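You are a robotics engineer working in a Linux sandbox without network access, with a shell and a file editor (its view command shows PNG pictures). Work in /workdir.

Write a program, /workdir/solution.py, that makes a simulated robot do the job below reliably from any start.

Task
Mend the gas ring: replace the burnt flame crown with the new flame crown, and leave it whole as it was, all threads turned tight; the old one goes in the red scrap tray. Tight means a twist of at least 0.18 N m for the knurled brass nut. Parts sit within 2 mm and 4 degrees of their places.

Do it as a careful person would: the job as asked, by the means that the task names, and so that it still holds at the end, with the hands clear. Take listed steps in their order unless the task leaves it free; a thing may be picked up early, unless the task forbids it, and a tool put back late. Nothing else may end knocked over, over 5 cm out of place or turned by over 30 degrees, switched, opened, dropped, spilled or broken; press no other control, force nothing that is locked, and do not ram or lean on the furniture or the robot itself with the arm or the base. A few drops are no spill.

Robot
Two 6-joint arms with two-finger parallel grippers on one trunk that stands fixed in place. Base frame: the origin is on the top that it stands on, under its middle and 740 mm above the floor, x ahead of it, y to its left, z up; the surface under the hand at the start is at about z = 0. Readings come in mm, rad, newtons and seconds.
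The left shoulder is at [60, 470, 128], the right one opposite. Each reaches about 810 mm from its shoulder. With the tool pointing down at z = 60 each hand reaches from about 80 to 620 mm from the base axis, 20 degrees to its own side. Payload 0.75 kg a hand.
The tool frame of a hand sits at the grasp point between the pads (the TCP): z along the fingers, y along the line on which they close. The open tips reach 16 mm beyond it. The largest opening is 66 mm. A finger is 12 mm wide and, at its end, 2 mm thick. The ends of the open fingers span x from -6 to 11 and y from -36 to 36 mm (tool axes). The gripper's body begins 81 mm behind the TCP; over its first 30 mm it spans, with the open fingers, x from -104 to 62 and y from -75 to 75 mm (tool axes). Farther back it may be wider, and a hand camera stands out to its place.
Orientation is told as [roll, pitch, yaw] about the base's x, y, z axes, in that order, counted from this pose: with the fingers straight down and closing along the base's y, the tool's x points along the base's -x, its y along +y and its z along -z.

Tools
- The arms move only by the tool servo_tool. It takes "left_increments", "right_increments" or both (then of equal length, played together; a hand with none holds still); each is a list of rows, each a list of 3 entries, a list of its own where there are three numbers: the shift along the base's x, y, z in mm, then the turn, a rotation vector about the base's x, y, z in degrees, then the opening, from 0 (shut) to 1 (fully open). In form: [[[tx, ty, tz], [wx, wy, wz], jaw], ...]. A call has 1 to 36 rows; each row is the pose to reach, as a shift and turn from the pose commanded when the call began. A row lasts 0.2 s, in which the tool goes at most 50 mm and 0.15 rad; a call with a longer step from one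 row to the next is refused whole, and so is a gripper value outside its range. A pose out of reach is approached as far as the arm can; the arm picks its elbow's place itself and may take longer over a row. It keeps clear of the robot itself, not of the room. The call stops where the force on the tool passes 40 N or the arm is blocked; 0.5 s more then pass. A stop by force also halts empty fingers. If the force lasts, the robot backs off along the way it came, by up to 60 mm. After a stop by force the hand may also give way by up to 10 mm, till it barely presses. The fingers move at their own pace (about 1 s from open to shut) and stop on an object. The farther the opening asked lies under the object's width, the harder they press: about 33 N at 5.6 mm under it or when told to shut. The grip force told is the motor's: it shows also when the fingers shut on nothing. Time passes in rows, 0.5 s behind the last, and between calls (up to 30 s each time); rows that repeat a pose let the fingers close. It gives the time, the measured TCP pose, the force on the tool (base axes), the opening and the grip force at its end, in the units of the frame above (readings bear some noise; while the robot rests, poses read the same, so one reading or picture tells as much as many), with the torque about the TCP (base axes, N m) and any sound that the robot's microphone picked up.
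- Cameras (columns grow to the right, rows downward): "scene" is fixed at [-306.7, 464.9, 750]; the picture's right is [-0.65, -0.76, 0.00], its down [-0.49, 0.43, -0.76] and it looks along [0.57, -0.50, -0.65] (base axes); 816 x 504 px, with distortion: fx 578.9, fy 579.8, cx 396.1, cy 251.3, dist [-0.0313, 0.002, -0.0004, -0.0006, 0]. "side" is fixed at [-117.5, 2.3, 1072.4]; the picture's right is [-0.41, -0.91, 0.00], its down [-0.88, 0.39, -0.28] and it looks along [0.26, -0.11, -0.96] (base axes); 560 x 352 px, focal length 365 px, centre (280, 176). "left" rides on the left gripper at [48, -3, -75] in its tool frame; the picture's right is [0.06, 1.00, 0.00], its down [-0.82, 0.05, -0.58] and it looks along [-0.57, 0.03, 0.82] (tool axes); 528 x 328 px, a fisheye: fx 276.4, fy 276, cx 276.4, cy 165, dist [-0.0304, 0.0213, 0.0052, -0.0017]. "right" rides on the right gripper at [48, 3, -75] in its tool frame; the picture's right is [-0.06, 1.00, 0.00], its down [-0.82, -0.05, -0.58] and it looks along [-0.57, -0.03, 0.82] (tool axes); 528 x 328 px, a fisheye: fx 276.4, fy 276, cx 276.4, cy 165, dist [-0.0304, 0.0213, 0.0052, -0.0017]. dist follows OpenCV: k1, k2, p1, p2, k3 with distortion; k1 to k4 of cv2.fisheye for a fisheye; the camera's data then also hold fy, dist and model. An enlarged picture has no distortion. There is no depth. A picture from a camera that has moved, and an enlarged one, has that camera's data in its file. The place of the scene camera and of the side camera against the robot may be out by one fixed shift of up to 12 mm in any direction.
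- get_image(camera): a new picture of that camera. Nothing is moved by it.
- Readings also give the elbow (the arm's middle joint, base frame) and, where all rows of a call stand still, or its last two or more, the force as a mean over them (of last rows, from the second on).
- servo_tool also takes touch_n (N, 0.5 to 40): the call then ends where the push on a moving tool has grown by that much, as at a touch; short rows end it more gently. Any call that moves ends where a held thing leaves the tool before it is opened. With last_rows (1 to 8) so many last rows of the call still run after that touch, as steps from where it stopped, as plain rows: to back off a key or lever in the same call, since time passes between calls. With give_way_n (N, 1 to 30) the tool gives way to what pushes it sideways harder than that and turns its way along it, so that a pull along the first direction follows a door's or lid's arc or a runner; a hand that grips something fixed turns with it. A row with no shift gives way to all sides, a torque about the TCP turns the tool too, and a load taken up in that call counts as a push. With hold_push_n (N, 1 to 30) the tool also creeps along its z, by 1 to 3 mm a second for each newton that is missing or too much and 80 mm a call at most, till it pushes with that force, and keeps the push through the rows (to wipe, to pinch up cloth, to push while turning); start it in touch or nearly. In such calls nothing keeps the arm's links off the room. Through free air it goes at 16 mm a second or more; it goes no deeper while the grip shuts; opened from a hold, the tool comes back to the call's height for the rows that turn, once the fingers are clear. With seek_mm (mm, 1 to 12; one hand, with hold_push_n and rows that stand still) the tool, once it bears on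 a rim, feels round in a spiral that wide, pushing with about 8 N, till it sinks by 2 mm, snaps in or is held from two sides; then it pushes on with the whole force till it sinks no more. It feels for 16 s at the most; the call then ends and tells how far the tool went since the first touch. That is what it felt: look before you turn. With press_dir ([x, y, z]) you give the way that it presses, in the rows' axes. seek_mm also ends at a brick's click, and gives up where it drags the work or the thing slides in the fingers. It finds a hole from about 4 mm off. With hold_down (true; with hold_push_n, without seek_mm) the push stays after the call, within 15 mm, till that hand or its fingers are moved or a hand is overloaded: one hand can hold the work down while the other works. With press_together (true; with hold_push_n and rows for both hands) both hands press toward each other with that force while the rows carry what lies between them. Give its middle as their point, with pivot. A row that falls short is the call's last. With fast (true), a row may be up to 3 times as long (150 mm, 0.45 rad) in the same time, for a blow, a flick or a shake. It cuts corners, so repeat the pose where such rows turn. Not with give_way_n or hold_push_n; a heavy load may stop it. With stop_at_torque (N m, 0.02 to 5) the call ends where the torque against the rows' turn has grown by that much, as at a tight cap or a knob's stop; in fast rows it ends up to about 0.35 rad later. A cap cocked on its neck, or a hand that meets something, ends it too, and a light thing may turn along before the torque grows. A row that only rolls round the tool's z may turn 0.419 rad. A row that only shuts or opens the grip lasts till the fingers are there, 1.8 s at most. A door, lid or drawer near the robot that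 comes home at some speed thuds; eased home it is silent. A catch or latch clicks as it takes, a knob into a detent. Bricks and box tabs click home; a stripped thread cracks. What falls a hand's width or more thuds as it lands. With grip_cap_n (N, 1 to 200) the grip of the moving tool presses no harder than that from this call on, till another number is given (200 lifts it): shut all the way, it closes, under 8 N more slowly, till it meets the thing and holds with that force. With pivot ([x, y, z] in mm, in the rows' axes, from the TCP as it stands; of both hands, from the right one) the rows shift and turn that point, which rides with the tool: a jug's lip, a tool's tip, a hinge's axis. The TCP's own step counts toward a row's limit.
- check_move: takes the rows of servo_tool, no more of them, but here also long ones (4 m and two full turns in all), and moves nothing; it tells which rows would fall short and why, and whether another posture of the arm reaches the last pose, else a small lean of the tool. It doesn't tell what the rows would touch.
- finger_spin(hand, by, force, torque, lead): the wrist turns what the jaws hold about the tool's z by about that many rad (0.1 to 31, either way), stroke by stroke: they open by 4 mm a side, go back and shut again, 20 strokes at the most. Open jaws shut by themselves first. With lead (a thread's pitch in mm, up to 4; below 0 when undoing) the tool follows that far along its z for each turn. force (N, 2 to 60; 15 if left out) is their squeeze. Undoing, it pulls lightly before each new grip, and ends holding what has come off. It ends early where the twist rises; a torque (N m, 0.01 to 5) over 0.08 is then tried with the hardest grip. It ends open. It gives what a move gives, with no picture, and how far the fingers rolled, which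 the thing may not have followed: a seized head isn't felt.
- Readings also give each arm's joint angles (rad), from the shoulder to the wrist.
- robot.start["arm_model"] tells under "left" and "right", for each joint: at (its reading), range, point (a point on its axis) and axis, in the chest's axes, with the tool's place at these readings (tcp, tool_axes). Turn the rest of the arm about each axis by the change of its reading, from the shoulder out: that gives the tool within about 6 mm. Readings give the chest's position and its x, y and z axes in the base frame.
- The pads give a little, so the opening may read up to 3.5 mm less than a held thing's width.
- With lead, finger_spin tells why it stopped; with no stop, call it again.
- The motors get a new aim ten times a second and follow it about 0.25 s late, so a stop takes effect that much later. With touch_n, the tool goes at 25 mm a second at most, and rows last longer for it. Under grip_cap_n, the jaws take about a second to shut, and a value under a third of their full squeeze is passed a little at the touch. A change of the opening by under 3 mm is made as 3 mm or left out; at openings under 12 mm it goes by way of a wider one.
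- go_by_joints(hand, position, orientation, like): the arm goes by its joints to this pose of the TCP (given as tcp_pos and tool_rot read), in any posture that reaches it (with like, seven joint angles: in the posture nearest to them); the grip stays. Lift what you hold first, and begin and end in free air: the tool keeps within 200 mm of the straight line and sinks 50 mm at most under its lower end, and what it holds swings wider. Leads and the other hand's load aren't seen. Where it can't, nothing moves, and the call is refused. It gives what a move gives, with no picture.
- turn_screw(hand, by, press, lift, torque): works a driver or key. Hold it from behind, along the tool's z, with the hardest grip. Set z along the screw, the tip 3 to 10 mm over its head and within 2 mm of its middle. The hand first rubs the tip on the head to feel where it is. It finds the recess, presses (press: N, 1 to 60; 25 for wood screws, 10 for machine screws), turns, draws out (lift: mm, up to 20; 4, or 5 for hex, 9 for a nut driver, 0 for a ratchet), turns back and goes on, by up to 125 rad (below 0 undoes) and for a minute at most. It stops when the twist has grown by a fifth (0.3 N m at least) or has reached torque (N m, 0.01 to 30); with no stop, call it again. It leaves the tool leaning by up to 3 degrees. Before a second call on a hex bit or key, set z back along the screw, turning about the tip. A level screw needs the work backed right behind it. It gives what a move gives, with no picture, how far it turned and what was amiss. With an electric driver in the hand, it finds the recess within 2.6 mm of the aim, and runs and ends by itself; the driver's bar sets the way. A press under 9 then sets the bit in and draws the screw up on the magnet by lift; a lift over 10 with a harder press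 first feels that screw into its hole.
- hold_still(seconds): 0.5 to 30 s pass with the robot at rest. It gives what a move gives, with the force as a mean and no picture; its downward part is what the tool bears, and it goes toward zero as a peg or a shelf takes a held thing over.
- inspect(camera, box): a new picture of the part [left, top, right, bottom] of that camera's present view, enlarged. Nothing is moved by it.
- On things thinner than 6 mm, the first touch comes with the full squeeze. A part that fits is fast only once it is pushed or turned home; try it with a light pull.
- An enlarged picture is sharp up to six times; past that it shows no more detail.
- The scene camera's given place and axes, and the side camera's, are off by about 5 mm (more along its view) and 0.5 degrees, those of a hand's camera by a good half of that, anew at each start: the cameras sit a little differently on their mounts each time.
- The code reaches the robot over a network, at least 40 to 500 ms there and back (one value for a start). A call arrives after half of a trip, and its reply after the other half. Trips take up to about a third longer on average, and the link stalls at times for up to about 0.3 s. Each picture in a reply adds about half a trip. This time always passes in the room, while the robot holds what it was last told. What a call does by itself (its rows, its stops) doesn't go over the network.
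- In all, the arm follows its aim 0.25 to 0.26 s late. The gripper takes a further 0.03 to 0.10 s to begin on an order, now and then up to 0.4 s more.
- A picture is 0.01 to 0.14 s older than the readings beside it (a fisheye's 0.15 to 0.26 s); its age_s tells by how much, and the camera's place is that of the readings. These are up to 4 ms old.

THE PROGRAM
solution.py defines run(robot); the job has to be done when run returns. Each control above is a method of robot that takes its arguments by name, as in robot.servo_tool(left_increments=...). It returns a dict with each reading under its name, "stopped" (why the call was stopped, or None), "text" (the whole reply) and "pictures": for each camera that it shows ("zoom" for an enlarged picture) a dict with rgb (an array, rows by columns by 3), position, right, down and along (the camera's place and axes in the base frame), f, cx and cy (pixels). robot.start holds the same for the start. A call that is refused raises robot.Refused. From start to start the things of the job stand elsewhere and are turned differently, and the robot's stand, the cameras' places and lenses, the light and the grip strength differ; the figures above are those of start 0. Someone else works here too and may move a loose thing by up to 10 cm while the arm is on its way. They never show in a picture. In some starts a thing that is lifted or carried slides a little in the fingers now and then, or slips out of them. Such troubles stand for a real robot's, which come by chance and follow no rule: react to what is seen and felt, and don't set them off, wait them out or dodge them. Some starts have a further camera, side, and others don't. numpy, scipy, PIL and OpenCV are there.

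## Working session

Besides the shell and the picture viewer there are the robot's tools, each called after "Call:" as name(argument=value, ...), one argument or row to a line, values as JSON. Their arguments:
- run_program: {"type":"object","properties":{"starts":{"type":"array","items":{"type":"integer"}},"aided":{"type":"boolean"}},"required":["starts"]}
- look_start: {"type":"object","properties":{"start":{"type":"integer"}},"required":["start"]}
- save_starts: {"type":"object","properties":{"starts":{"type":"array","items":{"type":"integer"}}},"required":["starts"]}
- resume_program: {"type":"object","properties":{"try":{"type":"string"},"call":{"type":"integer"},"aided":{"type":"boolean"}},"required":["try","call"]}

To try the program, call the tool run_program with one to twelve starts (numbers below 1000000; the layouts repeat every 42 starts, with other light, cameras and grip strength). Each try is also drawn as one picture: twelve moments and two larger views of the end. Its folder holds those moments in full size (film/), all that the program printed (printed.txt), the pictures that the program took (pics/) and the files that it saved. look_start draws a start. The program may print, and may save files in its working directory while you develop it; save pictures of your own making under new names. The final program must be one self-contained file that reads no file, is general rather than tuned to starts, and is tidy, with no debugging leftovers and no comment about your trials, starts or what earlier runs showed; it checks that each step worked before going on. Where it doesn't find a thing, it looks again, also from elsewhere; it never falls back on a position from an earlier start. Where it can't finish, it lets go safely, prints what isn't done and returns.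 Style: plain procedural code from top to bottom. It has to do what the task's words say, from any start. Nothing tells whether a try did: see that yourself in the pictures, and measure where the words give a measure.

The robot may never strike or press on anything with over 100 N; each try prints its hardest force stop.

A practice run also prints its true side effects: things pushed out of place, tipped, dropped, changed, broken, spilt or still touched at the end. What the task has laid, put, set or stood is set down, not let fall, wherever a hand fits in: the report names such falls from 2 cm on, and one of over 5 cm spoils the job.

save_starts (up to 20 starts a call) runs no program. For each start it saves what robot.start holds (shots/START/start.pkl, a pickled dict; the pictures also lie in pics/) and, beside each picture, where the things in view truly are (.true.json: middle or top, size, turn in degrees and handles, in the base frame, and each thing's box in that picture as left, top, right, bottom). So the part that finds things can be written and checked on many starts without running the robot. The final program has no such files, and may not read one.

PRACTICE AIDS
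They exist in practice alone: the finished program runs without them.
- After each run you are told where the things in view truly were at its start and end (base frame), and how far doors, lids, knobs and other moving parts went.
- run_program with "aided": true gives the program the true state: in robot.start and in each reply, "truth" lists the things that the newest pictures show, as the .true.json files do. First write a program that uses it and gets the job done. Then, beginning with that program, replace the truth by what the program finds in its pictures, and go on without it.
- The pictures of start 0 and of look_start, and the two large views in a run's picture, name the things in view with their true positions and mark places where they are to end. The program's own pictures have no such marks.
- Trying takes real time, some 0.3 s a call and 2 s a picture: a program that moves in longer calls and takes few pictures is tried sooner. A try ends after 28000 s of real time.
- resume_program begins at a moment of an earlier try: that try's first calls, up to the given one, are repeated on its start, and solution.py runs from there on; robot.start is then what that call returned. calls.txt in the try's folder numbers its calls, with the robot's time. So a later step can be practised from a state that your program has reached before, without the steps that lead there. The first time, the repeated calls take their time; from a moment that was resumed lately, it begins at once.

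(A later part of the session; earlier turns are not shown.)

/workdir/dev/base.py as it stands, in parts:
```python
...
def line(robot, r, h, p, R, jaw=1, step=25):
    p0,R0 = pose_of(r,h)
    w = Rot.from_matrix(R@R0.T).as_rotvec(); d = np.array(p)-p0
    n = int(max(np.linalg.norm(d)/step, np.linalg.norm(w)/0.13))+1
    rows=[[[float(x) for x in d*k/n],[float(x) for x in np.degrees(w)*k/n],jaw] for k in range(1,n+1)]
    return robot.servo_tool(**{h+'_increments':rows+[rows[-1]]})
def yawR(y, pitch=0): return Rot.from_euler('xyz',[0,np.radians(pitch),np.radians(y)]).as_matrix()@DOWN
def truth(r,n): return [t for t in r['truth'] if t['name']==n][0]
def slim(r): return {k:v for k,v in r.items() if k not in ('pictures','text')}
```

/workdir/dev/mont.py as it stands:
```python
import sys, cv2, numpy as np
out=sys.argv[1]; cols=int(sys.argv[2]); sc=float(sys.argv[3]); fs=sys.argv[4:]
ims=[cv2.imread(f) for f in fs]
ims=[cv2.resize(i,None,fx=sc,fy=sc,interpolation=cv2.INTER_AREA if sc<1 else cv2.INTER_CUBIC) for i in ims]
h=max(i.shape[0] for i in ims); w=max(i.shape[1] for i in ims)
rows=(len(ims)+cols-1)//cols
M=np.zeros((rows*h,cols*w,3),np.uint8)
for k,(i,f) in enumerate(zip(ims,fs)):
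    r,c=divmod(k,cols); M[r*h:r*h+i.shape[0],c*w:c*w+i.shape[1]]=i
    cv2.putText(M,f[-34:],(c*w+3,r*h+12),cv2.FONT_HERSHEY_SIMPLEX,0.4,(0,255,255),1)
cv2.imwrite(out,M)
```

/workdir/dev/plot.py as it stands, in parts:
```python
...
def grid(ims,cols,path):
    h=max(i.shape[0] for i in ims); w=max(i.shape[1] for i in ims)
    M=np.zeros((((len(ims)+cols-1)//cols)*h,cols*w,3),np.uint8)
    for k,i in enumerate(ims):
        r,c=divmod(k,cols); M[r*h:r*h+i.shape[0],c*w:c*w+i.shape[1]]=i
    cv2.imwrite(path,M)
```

```bash
cd /workdir; python3 dev/mont.py dev/m1.png 4 0.9 runs/007_start6/pics/*zoom.png
```

```text
(no output)
```

View /workdir/dev/m1.png

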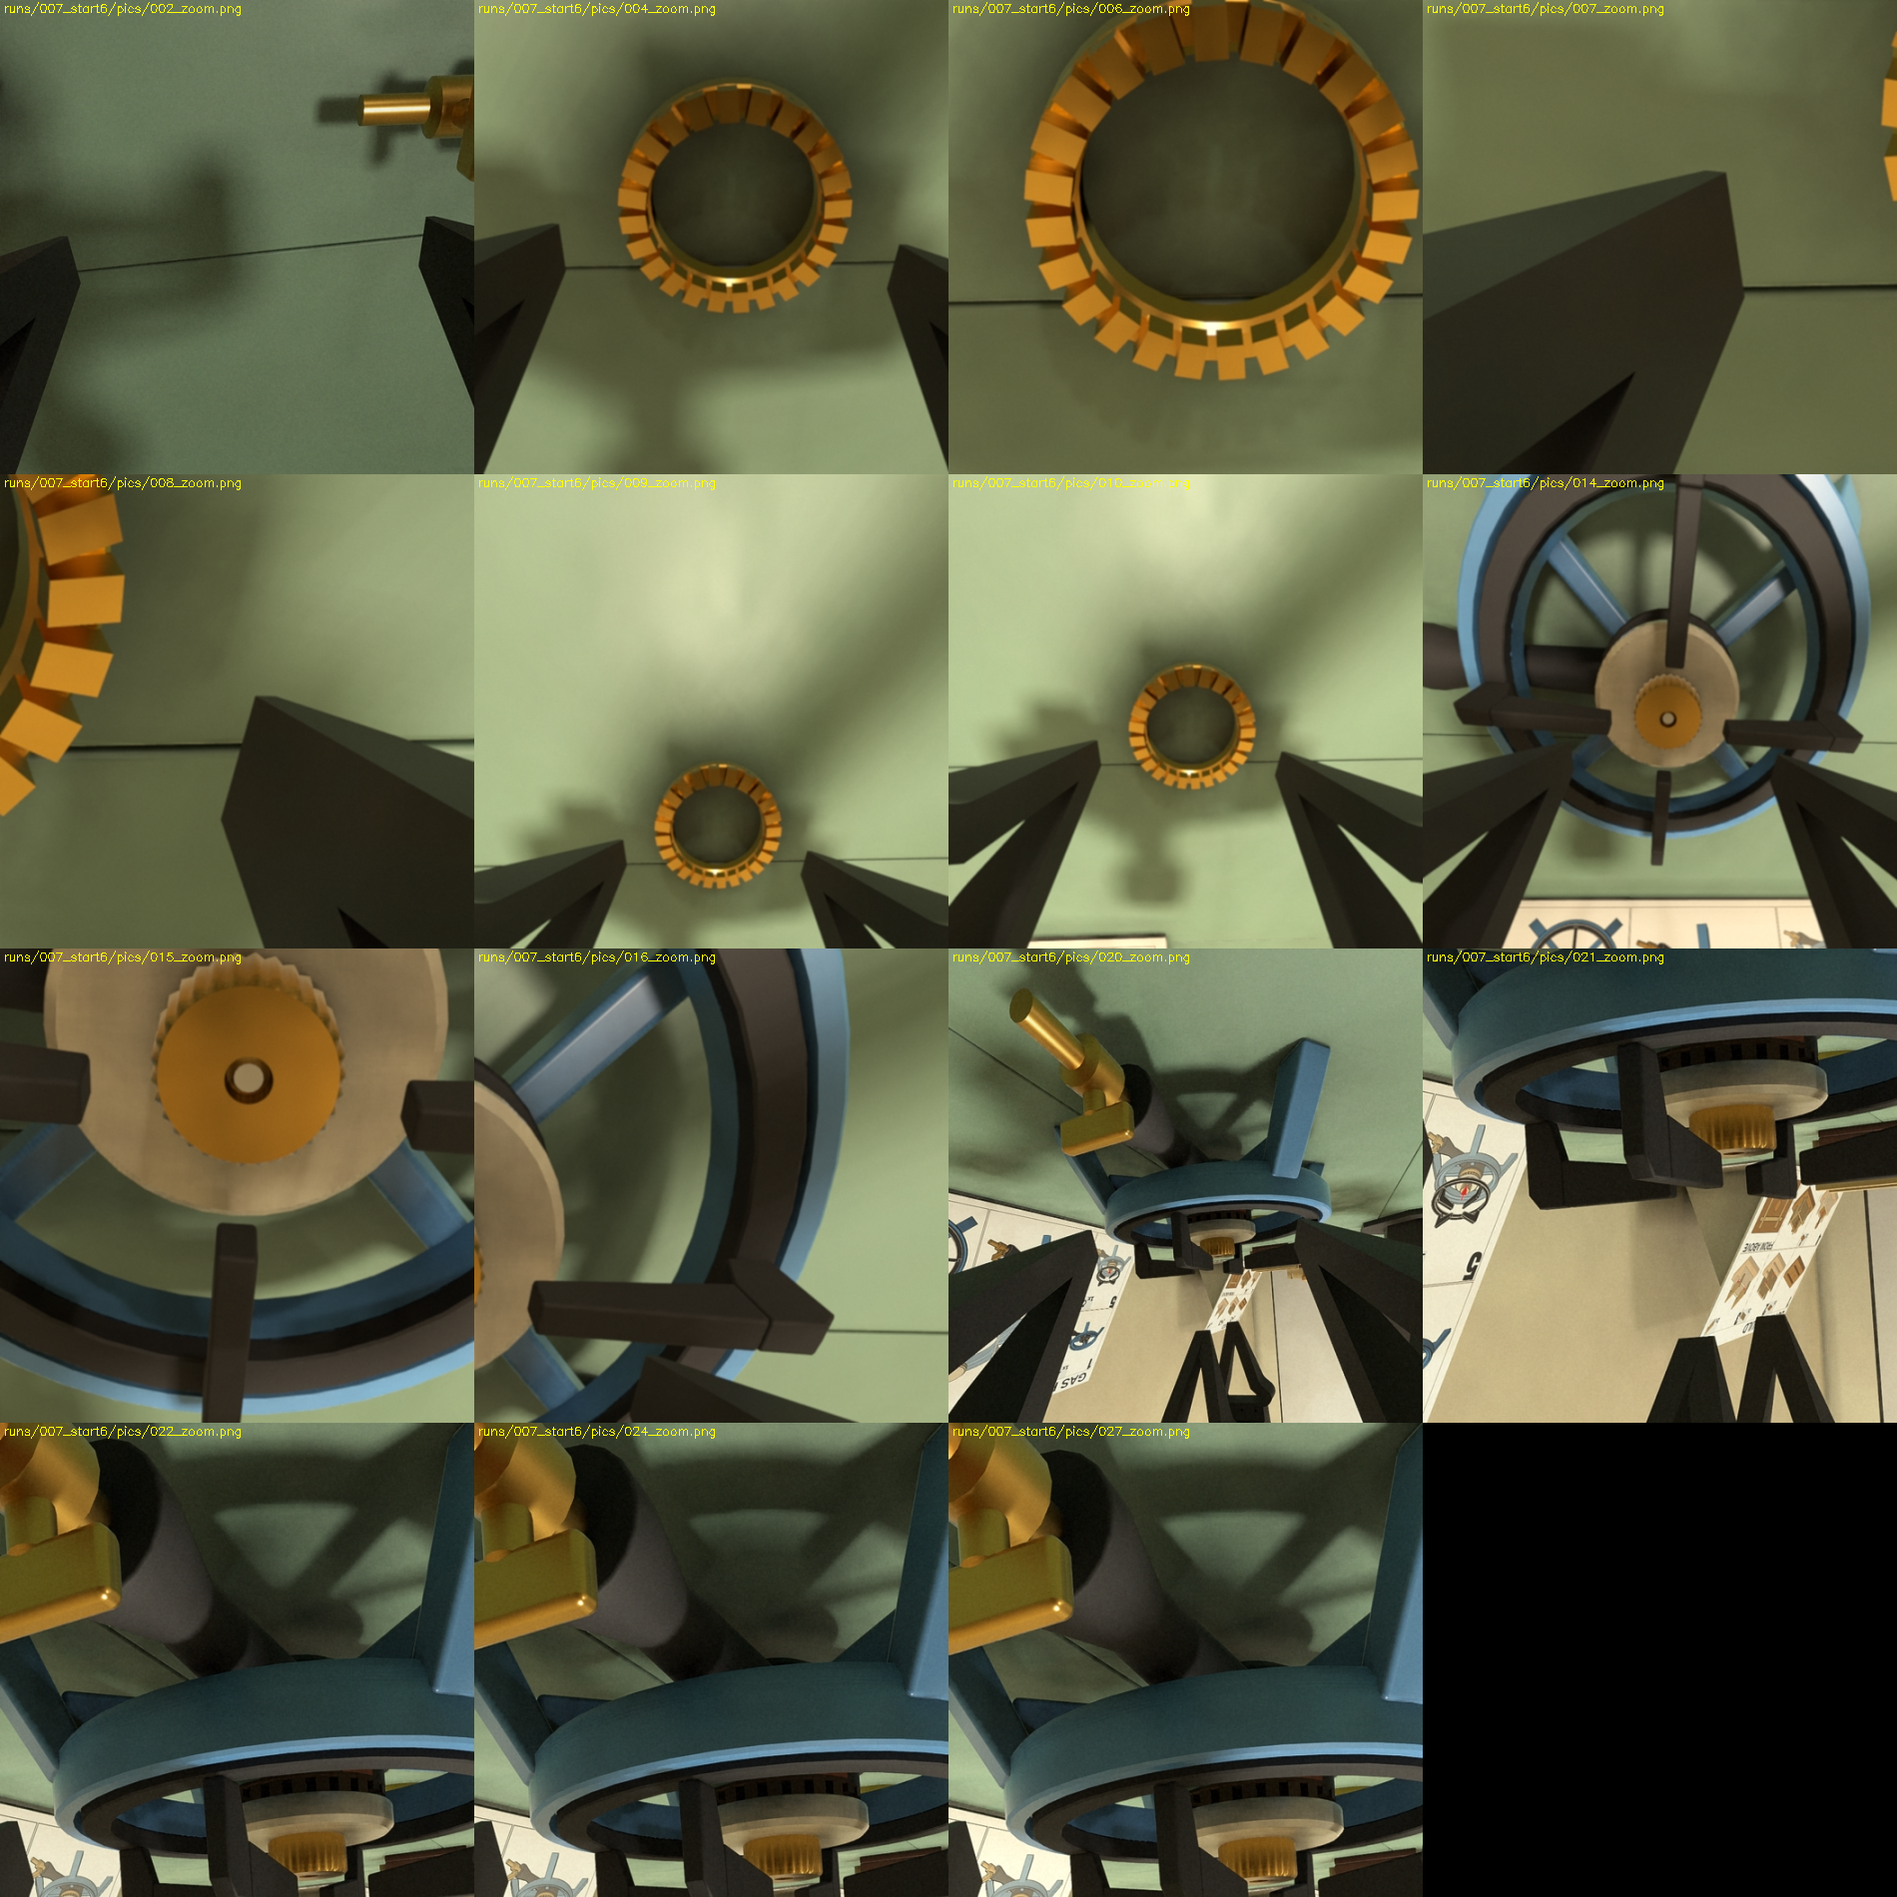

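```bash
cd /workdir; cat > dev/exp4.py <<'E'
def run(robot):
    r = robot.start; log=[]
    c = np.array(truth(r,'knurled brass nut')['centre']); nc=np.array(truth(r,'new flame crown')['centre'])
    pics=r['pictures']
    r = line(robot, r, 'right', [330,-420,300], yawR(0))
    r = line(robot, r, 'left', [330,470,300], yawR(0))
    for cam in ('scene','side'):
        p=pics[cam]
        for tag,pt,rad in (('ring',c-[0,0,30],100),('nc',nc,40)):
            d=pt-p['position']; z=d@p['along']; u=p['cx']+p['f']*(d@p['right'])/z; v=p['cy']+p['f']*(d@p['down'])/z; s=max(rad*p['f']/z, p['rgb'].shape[0]/13)
            try:
                log.append((tag,slim(r),robot.inspect(camera=cam,box=[u-s,v-s,u+s,v+s])['pictures']['zoom']))
            except robot.Refused as e: print(e)
    pickle.dump(log,open('log.pkl','wb'))
E
cat dev/base.py dev/exp4.py > solution.py
```

```text
(no output)
```

Call:
run_program(
  starts=[5,8,18],
  aided=true,
)

```text
start 5: the program ran to its end; ended at 8 s after 6 calls; force stops 0; side effects: none; picture: runs/008_start5/film.png
truly, at the start (base frame, mm): cast iron gas ring middle [253.0, -60.0, 41.0], turned -103.0 degrees; new flame crown middle [307.0, 263.0, 7.0], turned 130.0 degrees; enamel burner cap middle [262.0, -21.0, 65.0], turned -103.0 degrees; pan support middle [262.0, -21.0, 75.0], turned -103.0 degrees; knurled brass nut middle [262.0, -21.0, 76.0], turned -103.0 degrees; burnt flame crown middle [262.0, -21.0, 53.0], turned -103.0 degrees; scrap top [434.0, -307.0, 4.0], turned -57.0 degrees; red scrap tray middle [434.0, -307.0, 13.0], turned -57.0 degrees; leaflet middle [575.0, 110.0, 133.0], turned -92.0 degrees
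truly, at the end (base frame, mm): cast iron gas ring middle [253.0, -60.0, 41.0], turned -103.0 degrees; new flame crown middle [307.0, 263.0, 7.0], turned 130.0 degrees; enamel burner cap middle [262.0, -21.0, 65.0], turned -103.0 degrees; pan support middle [262.0, -21.0, 75.0], turned -103.0 degrees; knurled brass nut middle [262.0, -21.0, 76.0], turned -103.0 degrees; burnt flame crown middle [262.0, -21.0, 53.0], turned -103.0 degrees; scrap top [434.0, -307.0, 4.0], turned -57.0 degrees; short mould end middle [360.0, 582.0, 35.0], turned 0.0 degrees; short mould end middle [360.0, 638.0, 35.0], turned 0.0 degrees; draining block middle [360.0, 610.0, 10.0], turned -90.0 degrees; red scrap tray middle [434.0, -307.0, 13.0], turned -57.0 degrees

start 8: the program ran to its end; ended at 7 s after 6 calls; force stops 0; side effects: none; picture: runs/008_start8/film.png
truly, at the start (base frame, mm): cast iron gas ring middle [218.0, -65.0, 41.0], turned -44.0 degrees; new flame crown middle [324.0, 211.0, 7.0], turned 53.0 degrees; enamel burner cap middle [189.0, -37.0, 65.0], turned -44.0 degrees; pan support middle [189.0, -37.0, 75.0], turned -44.0 degrees; knurled brass nut middle [189.0, -37.0, 76.0], turned -44.0 degrees; burnt flame crown middle [189.0, -37.0, 53.0], turned -44.0 degrees; scrap top [292.0, -403.0, 4.0], turned -85.0 degrees; leaflet middle [569.0, -122.0, 133.0], turned -99.0 degrees; red scrap tray middle [292.0, -403.0, 13.0], turned -85.0 degrees
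truly, at the end (base frame, mm): cast iron gas ring middle [218.0, -65.0, 41.0], turned -44.0 degrees; new flame crown middle [324.0, 211.0, 7.0], turned 53.0 degrees; enamel burner cap middle [189.0, -37.0, 65.0], turned -44.0 degrees; pan support middle [189.0, -37.0, 75.0], turned -44.0 degrees; knurled brass nut middle [189.0, -37.0, 76.0], turned -44.0 degrees; burnt flame crown middle [189.0, -37.0, 53.0], turned -44.0 degrees; scrap top [292.0, -403.0, 4.0], turned -85.0 degrees; short mould end middle [360.0, 582.0, 35.0], turned 0.0 degrees; red scrap tray middle [292.0, -403.0, 13.0], turned -85.0 degrees; short mould end middle [360.0, 638.0, 35.0], turned 0.0 degrees; draining block middle [360.0, 610.0, 10.0], turned -90.0 degrees; leaflet middle [569.0, -122.0, 133.0], turned -99.0 degrees

start 18: the program ran to its end; ended at 7 s after 6 calls; force stops 0; side effects: none; picture: runs/008_start18/film.png
truly, at the start (base frame, mm): cast iron gas ring middle [240.0, -24.0, 41.0], turned -99.0 degrees; new flame crown middle [419.0, 312.0, 7.0], turned -106.0 degrees; enamel burner cap middle [247.0, 15.0, 65.0], turned -99.0 degrees; pan support middle [247.0, 15.0, 75.0], turned -99.0 degrees; knurled brass nut middle [247.0, 15.0, 76.0], turned -99.0 degrees; burnt flame crown middle [247.0, 15.0, 53.0], turned -99.0 degrees; scrap top [309.0, -373.0, 4.0], turned -113.0 degrees; leaflet middle [594.0, -117.0, 133.0], turned -84.0 degrees; red scrap tray middle [309.0, -373.0, 13.0], turned -113.0 degrees
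truly, at the end (base frame, mm): cast iron gas ring middle [240.0, -24.0, 41.0], turned -99.0 degrees; new flame crown middle [419.0, 312.0, 7.0], turned -106.0 degrees; enamel burner cap middle [247.0, 15.0, 65.0], turned -99.0 degrees; pan support middle [247.0, 15.0, 75.0], turned -99.0 degrees; knurled brass nut middle [247.0, 15.0, 76.0], turned -99.0 degrees; burnt flame crown middle [247.0, 15.0, 53.0], turned -99.0 degrees; scrap top [309.0, -373.0, 4.0], turned -113.0 degrees; short mould end middle [360.0, 582.0, 35.0], turned 0.0 degrees; red scrap tray middle [309.0, -373.0, 13.0], turned -113.0 degrees; short mould end middle [360.0, 638.0, 35.0], turned 0.0 degrees; draining block middle [360.0, 610.0, 10.0], turned -90.0 degrees
```

```bash
cd /workdir; ls runs/008*/pics/*zoom.png; python3 dev/mont.py dev/m1.png 2 1.2 runs/008_start5/pics/00[34]_zoom.png runs/008_start8/pics/00[56]_zoom.png runs/008_start18/pics/00[56]_zoom.png
```

```text
runs/008_start18/pics/004_zoom.png
runs/008_start18/pics/005_zoom.png
runs/008_start18/pics/006_zoom.png
runs/008_start18/pics/007_zoom.png
runs/008_start5/pics/004_zoom.png
runs/008_start5/pics/005_zoom.png
runs/008_start5/pics/006_zoom.png
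runs/008_start5/pics/007_zoom.png
runs/008_start8/pics/004_zoom.png
runs/008_start8/pics/005_zoom.png
runs/008_start8/pics/006_zoom.png
runs/008_start8/pics/007_zoom.png
```

View /workdir/dev/m1.png

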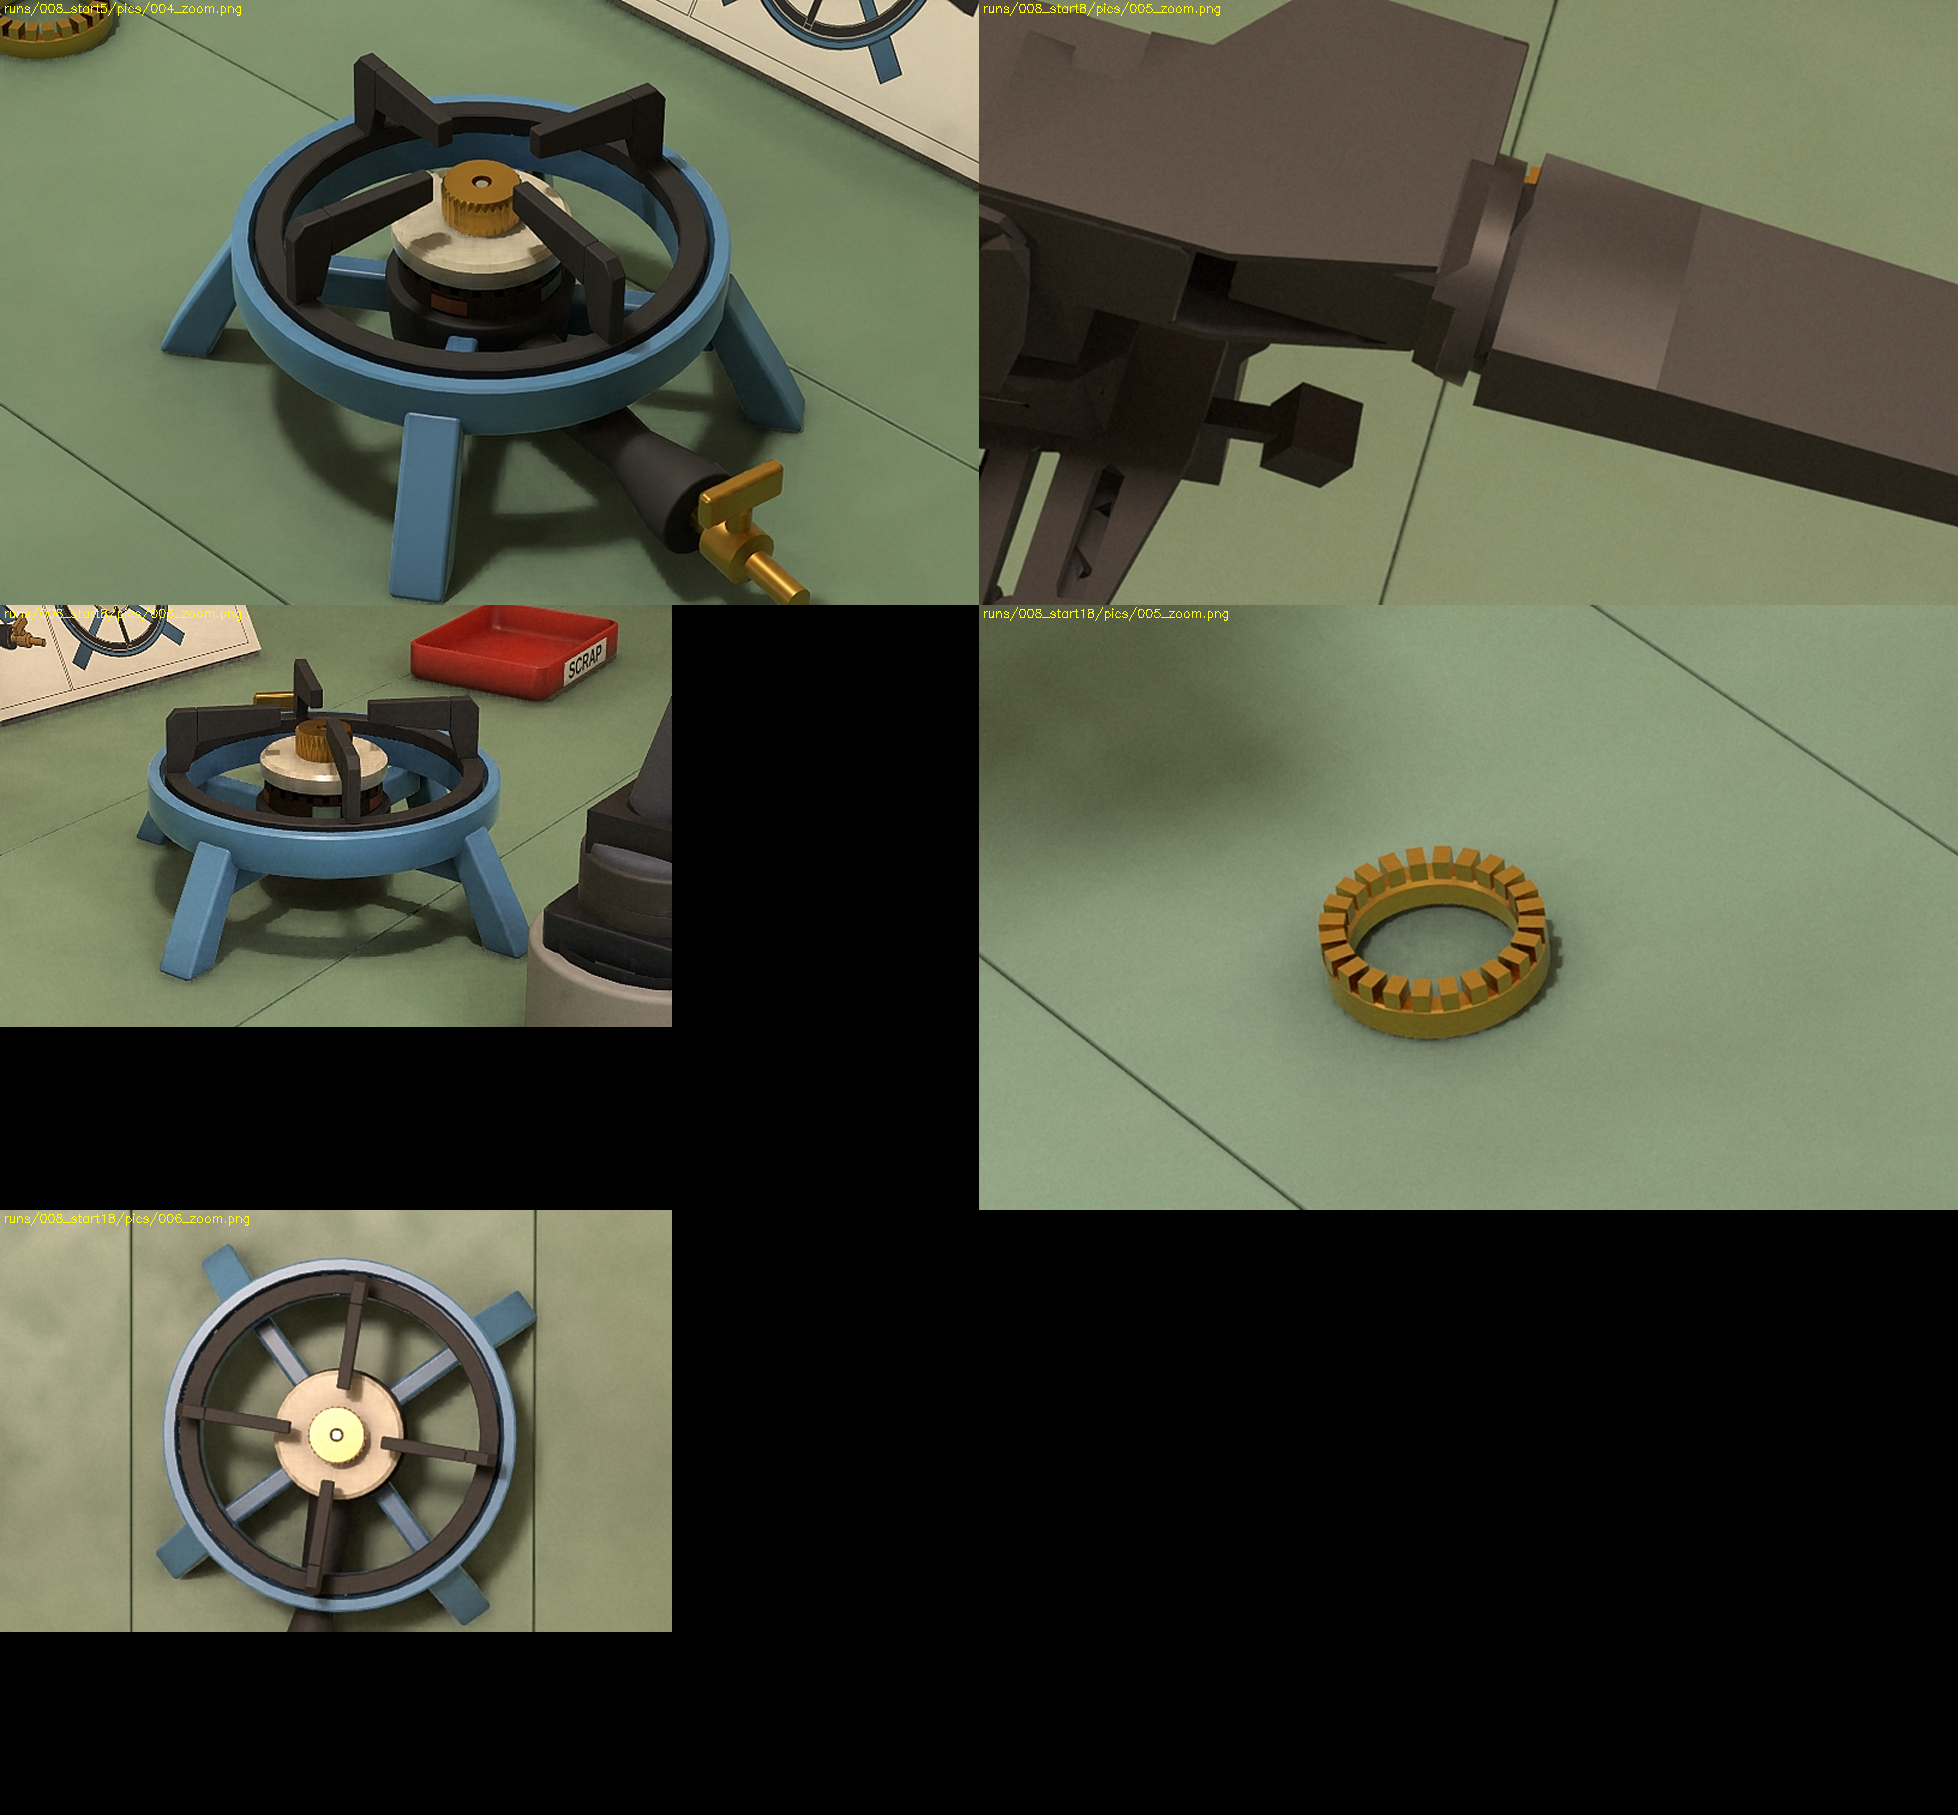

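```bash
cd /workdir; cat > dev/vis.py <<'E'
import cv2
import numpy as np
from scipy.spatial.transform import Rotation

# ---------------------------------------------------------------- poses

def pose(position=(0, 0, 0), turn=(0, 0, 0)):
    """A 4 x 4 pose from a position (mm) and a rotation vector (degrees)."""
    result = np.eye(4)
    result[:3, :3] = Rotation.from_rotvec(turn, degrees=True).as_matrix()
    result[:3, 3] = position
    return result


def inv(frame):
    return np.linalg.inv(frame)


def carry(frame, points):
    """Points given in a frame, told in that frame's parent."""
    return np.asarray(points, float) @ frame[:3, :3].T + frame[:3, 3]


def gap(start, end):
    """Shift (mm) and turn (degrees) from one pose to another, in the parent's axes."""
    turn = Rotation.from_matrix(end[:3, :3] @ start[:3, :3].T).as_rotvec(degrees=True)
    return np.r_[end[:3, 3] - start[:3, 3], turn]


def moved(frame, step):
    """The pose that lies one gap() away from frame."""
    result = pose(turn=step[3:] if len(step) > 3 else (0, 0, 0)) @ frame
    result[:3, 3] = frame[:3, 3] + step[:3]
    return result


def unit(vectors):
    return vectors / (np.linalg.norm(vectors, axis=-1, keepdims=True) + 1e-12)

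# ---------------------------------------------------------------- shapes

TABLE, BLUE, IRON, BRASS, ENAMEL, STEEL, RED, FINGER = range(8)
PAINT = np.array([[105, 120, 85], [70, 105, 130], [55, 48, 44], [165, 108, 30], [190, 162, 125],
                  [150, 135, 115], [160, 32, 22], [36, 33, 28]], np.float32)


def skin(rings, paint):
    """The surface through a closed run of closed rings of points: its quads and its sharp edges."""
    a = np.asarray(rings, float)
    b, d = np.roll(a, -1, 1), np.roll(a, -1, 0)
    c = np.roll(b, -1, 0)
    area = np.cross(c - a, d - b)
    normal = unit(area) * np.sign(np.sum(area * a))
    edges = np.concatenate([np.stack([a, b, normal, np.roll(normal, 1, 0)], 2),
                            np.stack([a, d, normal, np.roll(normal, 1, 1)], 2)]).reshape(-1, 4, 3)
    edges = edges[(np.linalg.norm(np.cross(edges[:, 2], edges[:, 3]), axis=1) > 0.02)
                  & (np.linalg.norm(edges[:, 0] - edges[:, 1], axis=1) > 0.01)]
    real = np.linalg.norm(area, axis=2) > 1e-6
    return {'quads': np.stack([a, b, c, d], 2)[real], 'normals': normal[real],
            'paint': np.full(real.sum(), paint), 'edges': edges}


def lathe(profile, paint, sides=32, frame=np.eye(4)):
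    """A turned part from its (radius, height) outline."""
    angle = np.arange(sides) * 2 * np.pi / sides
    return skin([carry(frame, np.c_[r * np.cos(angle), r * np.sin(angle), np.full(sides, z)])
                 for r, z in profile], paint)


def ribs(outline, width, paint, angles):
    """Upright plates with a (radius, height) outline, one at each angle round the axis."""
    outline = np.array(outline, float)
    middle = np.broadcast_to(outline.mean(0), outline.shape)
    rings = [np.c_[ring[:, 0], np.full(len(ring), side * width / 2), ring[:, 1]]
             for ring, side in ((middle, -1), (outline, -1), (outline, 1), (middle, 1))]
    return joined(*[skin(carry(pose(turn=(0, 0, angle)), rings), paint) for angle in angles])


def joined(*shapes):
    return {key: np.concatenate([shape[key] for shape in shapes]) for key in shapes[0]}

# ---------------------------------------------------------------- fitting shapes to pictures

def as_view(picture, mount_error=np.eye(4)):
    frame = np.eye(4)
    frame[:3] = np.c_[picture['right'], picture['down'], picture['along'], picture['position']]
    frame[:3, :3] = Rotation.from_matrix(frame[:3, :3]).as_matrix()
    return {'frame': frame @ mount_error, 'f': picture['f'], 'centre': np.array([picture['cx'], picture['cy']]) - 0.5,
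            'rgb': cv2.GaussianBlur(picture['rgb'].astype(np.float32), (0, 0), 0.7)}


def project(view, points):
    local = carry(inv(view['frame']), points)
    return view['centre'] + view['f'] * local[..., :2] / np.maximum(local[..., 2:], 1)


def rays(view, pixels):
    flat = (np.asarray(pixels, float) - view['centre']) / view['f']
    return unit(np.concatenate([flat, np.ones(flat.shape[:-1] + (1,))], -1) @ view['frame'][:3, :3].T)


def tint(rgb):
    """Brightness and two colour ratios, as logarithms: their differences don't depend on the light."""
    r, g, b = np.moveaxis(np.log(rgb + 12), -1, 0)
    return np.stack([0.08 * (r + g + b), 1.3 * (r - g), g - b], -1)


def first_hits(view, scene, pixels):
    """Distance to, and paint of, what each pixel shows of the scene's (shape, pose) pairs."""
    eye = view['frame'][:3, 3]
    quads = np.concatenate([carry(frame, shape['quads']) for shape, frame in scene]) - eye
    normals = np.concatenate([shape['normals'] @ frame[:3, :3].T for shape, frame in scene])
    paint = np.concatenate([shape['paint'] for shape, _ in scene])
    offset = np.sum(normals * quads.mean(1), 1)
    front = offset < -1e-6
    quads, normals, paint, offset = quads[front], normals[front], paint[front], offset[front]
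    walls = np.cross(quads, np.roll(quads, -1, 1))
    walls *= np.sign(np.sum(walls.sum(1) * quads.mean(1), 1))[:, None, None]
    sight = rays(view, pixels)
    inside = np.ones((len(quads), len(sight)), bool)
    for k in range(4):
        inside &= walls[:, k].astype(np.float32) @ sight.T.astype(np.float32) >= -1e-4
    face, ray = np.nonzero(inside)
    depth = offset[face] / np.minimum(np.sum(normals[face] * sight[ray], 1), -1e-9)
    order = np.argsort(-depth)
    distance, seen = np.full(len(sight), np.inf), np.full(len(sight), TABLE)
    distance[ray[order]], seen[ray[order]] = depth[order], paint[face[order]]
    return distance, seen


def outline(view, shape, frame, others, spacing=6):
    """Visible edge points of a shape, with their normals in the picture and the paint on either side."""
    edges = shape['edges']
    toward = carry(inv(frame), view['frame'][:3, 3]) - edges[:, 0]
    front = np.sum(edges[:, 2:] * toward[:, None], 2) > 0
    crease = front.all(1) & (np.sum(edges[:, 2] * edges[:, 3], 1) < 0.3)
    edges = edges[(front[:, 0] != front[:, 1]) | crease]
    along = np.diff(project(view, carry(frame, edges[:, :2])), axis=1)[:, 0]
    run = np.r_[0, np.cumsum(np.minimum(np.linalg.norm(along, axis=1), 600))]
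    index, share = np.divmod(np.interp(np.arange(1, run[-1], spacing), run, np.arange(len(run))), 1)
    index = index.astype(int)
    points = edges[index, 0] + share[:, None] * (edges[index, 1] - edges[index, 0])
    normals = unit(along[index])[:, ::-1] * [1, -1]
    pixels = project(view, carry(frame, points))
    keep = np.all((pixels > 4) & (pixels < np.array(view['rgb'].shape[1::-1]) - 5), 1)
    points, normals, pixels = points[keep], normals[keep], pixels[keep]
    probes = np.concatenate([pixels + k * normals for k in (0, -2, 2)])
    distance, paint = (x.reshape(3, -1) for x in first_hits(view, [(shape, frame)] + others, probes))
    keep = distance[0] > np.linalg.norm(carry(frame, points) - view['frame'][:3, 3], axis=1) - 0.3
    if shape['paint'][0] != FINGER:
        keep &= np.all(paint != FINGER, 0)
    return points[keep], normals[keep], paint[1:, keep]


def edge_candidates(view, pixels, normals, paint, reach):
    """Places along each normal where the picture has an edge, and how well each suits the expected paint."""
    steps = np.arange(-reach - 3, reach + 4)
    lines = pixels[:, None] + steps[:, None] * normals[:, None]
    sideways = normals[:, None, ::-1] * [1, -1]
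    colour = np.mean([cv2.remap(view['rgb'], (lines + k * sideways).astype(np.float32), None, cv2.INTER_LINEAR,
                                borderMode=cv2.BORDER_REPLICATE) for k in (-1.5, 0, 1.5)], 0)
    slope = np.linalg.norm(colour[:, 3:-1] - colour[:, 1:-3], axis=2)
    before, here, after = slope[:, :-2], slope[:, 1:-1], slope[:, 2:]
    peak = (here > before) & (here >= after)
    places = steps[3:-3] + np.clip(0.5 * (after - before) / (2 * here - before - after + 1e-6), -0.5, 0.5)
    tints = tint(colour)
    change = tints[:, 5:-1] - tints[:, 1:-5]
    wanted = tint(PAINT[paint[1]]) - tint(PAINT[paint[0]])
    suits = np.einsum('nkc,nc->nk', change, wanted) / (np.sum(wanted ** 2, 1)[:, None] + 1e-9)
    suits = np.clip(suits / 0.4 - 0.15, 0, 1) * np.clip(np.einsum('nkc,nc->nk', unit(change), unit(wanted)) / 0.7, 0, 1)
    suits[paint[0] == paint[1]] = 0.35
    return places, peak * suits * np.clip((here - 2.5) / 6, 0, 1)


def fit(views, shape, guess, others, slack, reaches=(16, 7, 4), start=None):
    """Fit a shape's edges to the views. slack: how far (mm, degrees) each of the six axes may be off the guess.

    Returns the pose, the share of the outline that was found, and the number of outline points."""
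    frame = guess if start is None else start
    slack = np.array(slack, float)
    for reach in reaches:
        found = []
        for view in views:
            points, normals, paint = outline(view, shape, frame, others)
            if len(points):
                pixels = project(view, carry(frame, points))
                slopes = [np.sum((project(view, carry(moved(frame, 0.01 * axis), points)) - pixels) * normals, 1) / 0.01
                          for axis in np.eye(6)]
                found.append((np.transpose(slopes), *edge_candidates(view, pixels, normals, paint, reach), paint[0] != paint[1]))
        if not found:
            return guess, 0.0, 0
        slopes, places, merit, telling = (np.concatenate(column) for column in zip(*found))
        step = np.zeros(6)
        for width in np.geomspace(reach / 2, max(reach / 8, 0.8), 12):
            weight = merit * np.exp(-0.5 * ((places - (slopes @ step)[:, None]) / width) ** 2)
            total = weight.sum(1) + 1e-9
            aim = (weight * places).sum(1) / total
            trust = total / (total + 0.3) / (1 + width) ** 2
            step = np.linalg.solve((slopes.T * trust) @ slopes + np.diag(slack ** -2),
                                   (slopes.T * trust) @ aim - gap(guess, frame) * slack ** -2)
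        frame = moved(frame, step)
    return frame, float(np.sum(total[telling] > 0.25) / max(telling.sum(), 1)), int(telling.sum())
E
cat > dev/geo.py <<'E'
from vis import *
G=dict(ro=82,ri=76,rl=69,zt=62,zl=56,zb=44,rc=1.5,ic=0.8,sw=10,st=44,sb=32,lw=16,l1=85,l2=113,l3=97,l4=72,lz=50,
 br=31,bz=46,bc=2,b2=24,b2z=14,hr=19.5,hz=52,hc=1.5,
 so=75,si=65,sz=63,sc=0.8,pi=21,pw=5.5,pz=88,pb=81,pr=62,pz2=93,pb2=76,qw=7,qo=74,qi=64,
 co=30,cc=1.5,cz=69,ch=3.6,no=12.7,nt=12,nh=3.3,ko=28,ki=20.5,kz=8,ti=21.5,to=27.8,tw=4.4,pipez=22,piper=11)
Q=[0,90,180,270]; D=[45,135,225,315]
def base(g):
    return joined(lathe([(g['rl'],g['zb']),(g['ro'],g['zb']),(g['ro'],g['zt']-g['rc']),(g['ro']-g['rc'],g['zt']),(g['ri']+g['ic'],g['zt']),(g['ri'],g['zt']-g['ic']),(g['ri'],g['zl']),(g['rl'],g['zl'])],BLUE,g.get('N',32)),
      ribs([(26,g['sb']),(76,g['sb']),(76,g['st']),(26,g['st'])],g['sw'],BLUE,D),
      ribs([(g['l3'],0),(g['l2'],0),(g['l1'],g['lz']),(g['l4'],g['lz'])],g['lw'],BLUE,D),
      lathe([(0,g['b2z']),(g['b2'],g['b2z']),(g['br'],36),(g['br'],g['bz']-g['bc']),(g['br']-g['bc'],g['bz']),(g['hr'],g['bz']),(g['hr'],g['hz']-g['hc']),(g['hr']-g['hc'],g['hz']),(0,g['hz'])],IRON),
      lathe([(0,50),(3,50),(3,80),(2.1,81),(0,81)],STEEL,16),
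      lathe([(0,20),(g['piper']+2,20),(g['piper'],90),(16,125),(0,125)],IRON,16,pose((0,0,g['pipez']),(0,90,0))))
def support(g,z=0):
    U=lambda L:[(r,h-56+z) for r,h in L]
    return joined(lathe(U([(g['si'],56),(g['so'],56),(g['so'],g['sz']-g['sc']),(g['so']-g['sc'],g['sz']),(g['si']+g['sc'],g['sz']),(g['si'],g['sz']-g['sc'])]),IRON,g.get('N',32)),
      ribs(U([(g['pi'],g['pb']),(g['pr'],g['pb2']),(g['pr'],g['pz2']),(g['pi'],g['pz'])]),g['pw'],IRON,Q),
      ribs(U([(g['qi'],g['sz']),(g['qo'],g['sz']),(g['qo'],90),(g['qo']-4,94),(g['pr'],94),(g['pr'],g['pb2'])]),g['qw'],IRON,Q))
def cap(g,z=0):
    return lathe([(r,h+z) for r,h in [(g['ch'],0),(g['co'],0),(g['co'],9-g.get('cd',g['cc'])),(g['co']-g['cc'],9-g.get('ce',0)),(g['ch'],9)]],ENAMEL)
def nut(g,z=0):
    return lathe([(r,h+z) for r,h in [(g['nh'],0),(g['no'],0),(g['no'],11.5),(g['nt'],13),(g['nh'],13)]],BRASS)
def crown(g,z=0,paint=BRASS):
    return joined(lathe([(g['ki'],z),(g['ko'],z),(g['ko'],z+g['kz']),(g['ki'],z+g['kz'])],paint),
      ribs([(g['ti'],z+g['kz']),(g['to'],z+g['kz']),(g['to'],z+14),(g['ti'],z+14)],g['tw'],paint,np.arange(24)*15+g.get('ph',0)))
def whole(g): return joined(base(g),support(g,56),cap(g,60),nut(g,69),lathe([(20,46),(28,46),(28,60),(20,60)],IRON))
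def overlay(view,shape,frame,others=[],sc=2,gain=1.0,spacing=6,im=None):
    if im is None: im=cv2.resize((255*(np.clip(view['rgb'][...,::-1],0,255)/255)**(1/gain)).astype(np.uint8),None,fx=sc,fy=sc,interpolation=cv2.INTER_CUBIC)
    p,n,pa=outline(view,shape,frame,others,spacing)
    if not len(p): return im
    px=project(view,carry(frame,p))
    pl,me=edge_candidates(view,px,n,pa,3); ok=(me*np.exp(-.5*(pl/.8)**2)).sum(1)>0.25
    for q,t,o in zip(px,pa[0]!=pa[1],ok):
        c=tuple(int(round(x)) for x in (q+.5)*sc-.5)
        cv2.circle(im,c,1,((0,255,0) if o else (0,0,255)) if t else ((255,255,0) if o else (255,0,255)),-1)
    return im
E
cat > dev/fit1.py <<'E'
import sys,time,pickle; sys.path.insert(0,'dev')
from geo import *; from plot import grid
np.set_printoptions(precision=2,suppress=True,linewidth=200)
ims=[]
S=whole(G)
for run,idx in (('008_start5',0),('008_start8',2),('007_start6',7),('007_start6',10)):
    tag,r,p=pickle.load(open(f'runs/{run}/log.pkl','rb'))[idx]
    st=int(run.split('start')[1]); import json
    t=[t for t in json.load(open(f'shots/{st}/pics/000_scene.true.json'))['things'] if t['name']=='pan support'][0]
    T=pose(t['centre'][:2]+[0],(0,0,t['yaw'])); v=as_view(p)
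    t0=time.time(); best=None
    for dx in (-8,0,8):
      for dy in (-8,0,8):
        st=moved(T,v['frame'][:3,:3]@[dx,dy,0])
        res=fit([v],S,T,[],[10,10,10,3,3,3] if p['f']<1000 else [8,8,8,.5,.5,1],(24,16,8,4),st)
        if best is None or res[1]>best[1]: best=res
    print(run,gap(T,best[0]),best[1:],(time.time()-t0)/9)
    im=overlay(v,S,best[0],sc=2,gain=1.4); c=(project(v,carry(best[0],[0,0,50]))*2).astype(int)
    ims.append(im[max(0,c[1]-460):c[1]+480,max(0,c[0]-500):c[0]+500])
grid(ims,2,'dev/m1.png')
E
python3 dev/fit1.py
```

```text
008_start5 [ 7.08 10.86  4.73  0.74  0.07 -0.4 ] (0.4472252448313384, 919) 0.16517535845438638
008_start8 [ 7.37  0.34  7.1  -0.49 -0.66 -0.23] (0.5936254980079682, 502) 0.10401296615600586
007_start6 [-9.05  0.46  1.56 -1.44  3.39  1.7 ] (0.47749338040600176, 1133) 0.16035609775119358
007_start6 [-7.26 20.71  7.58  1.87 -1.01  3.78] (0.433852140077821, 514) 0.0945372846391466
```

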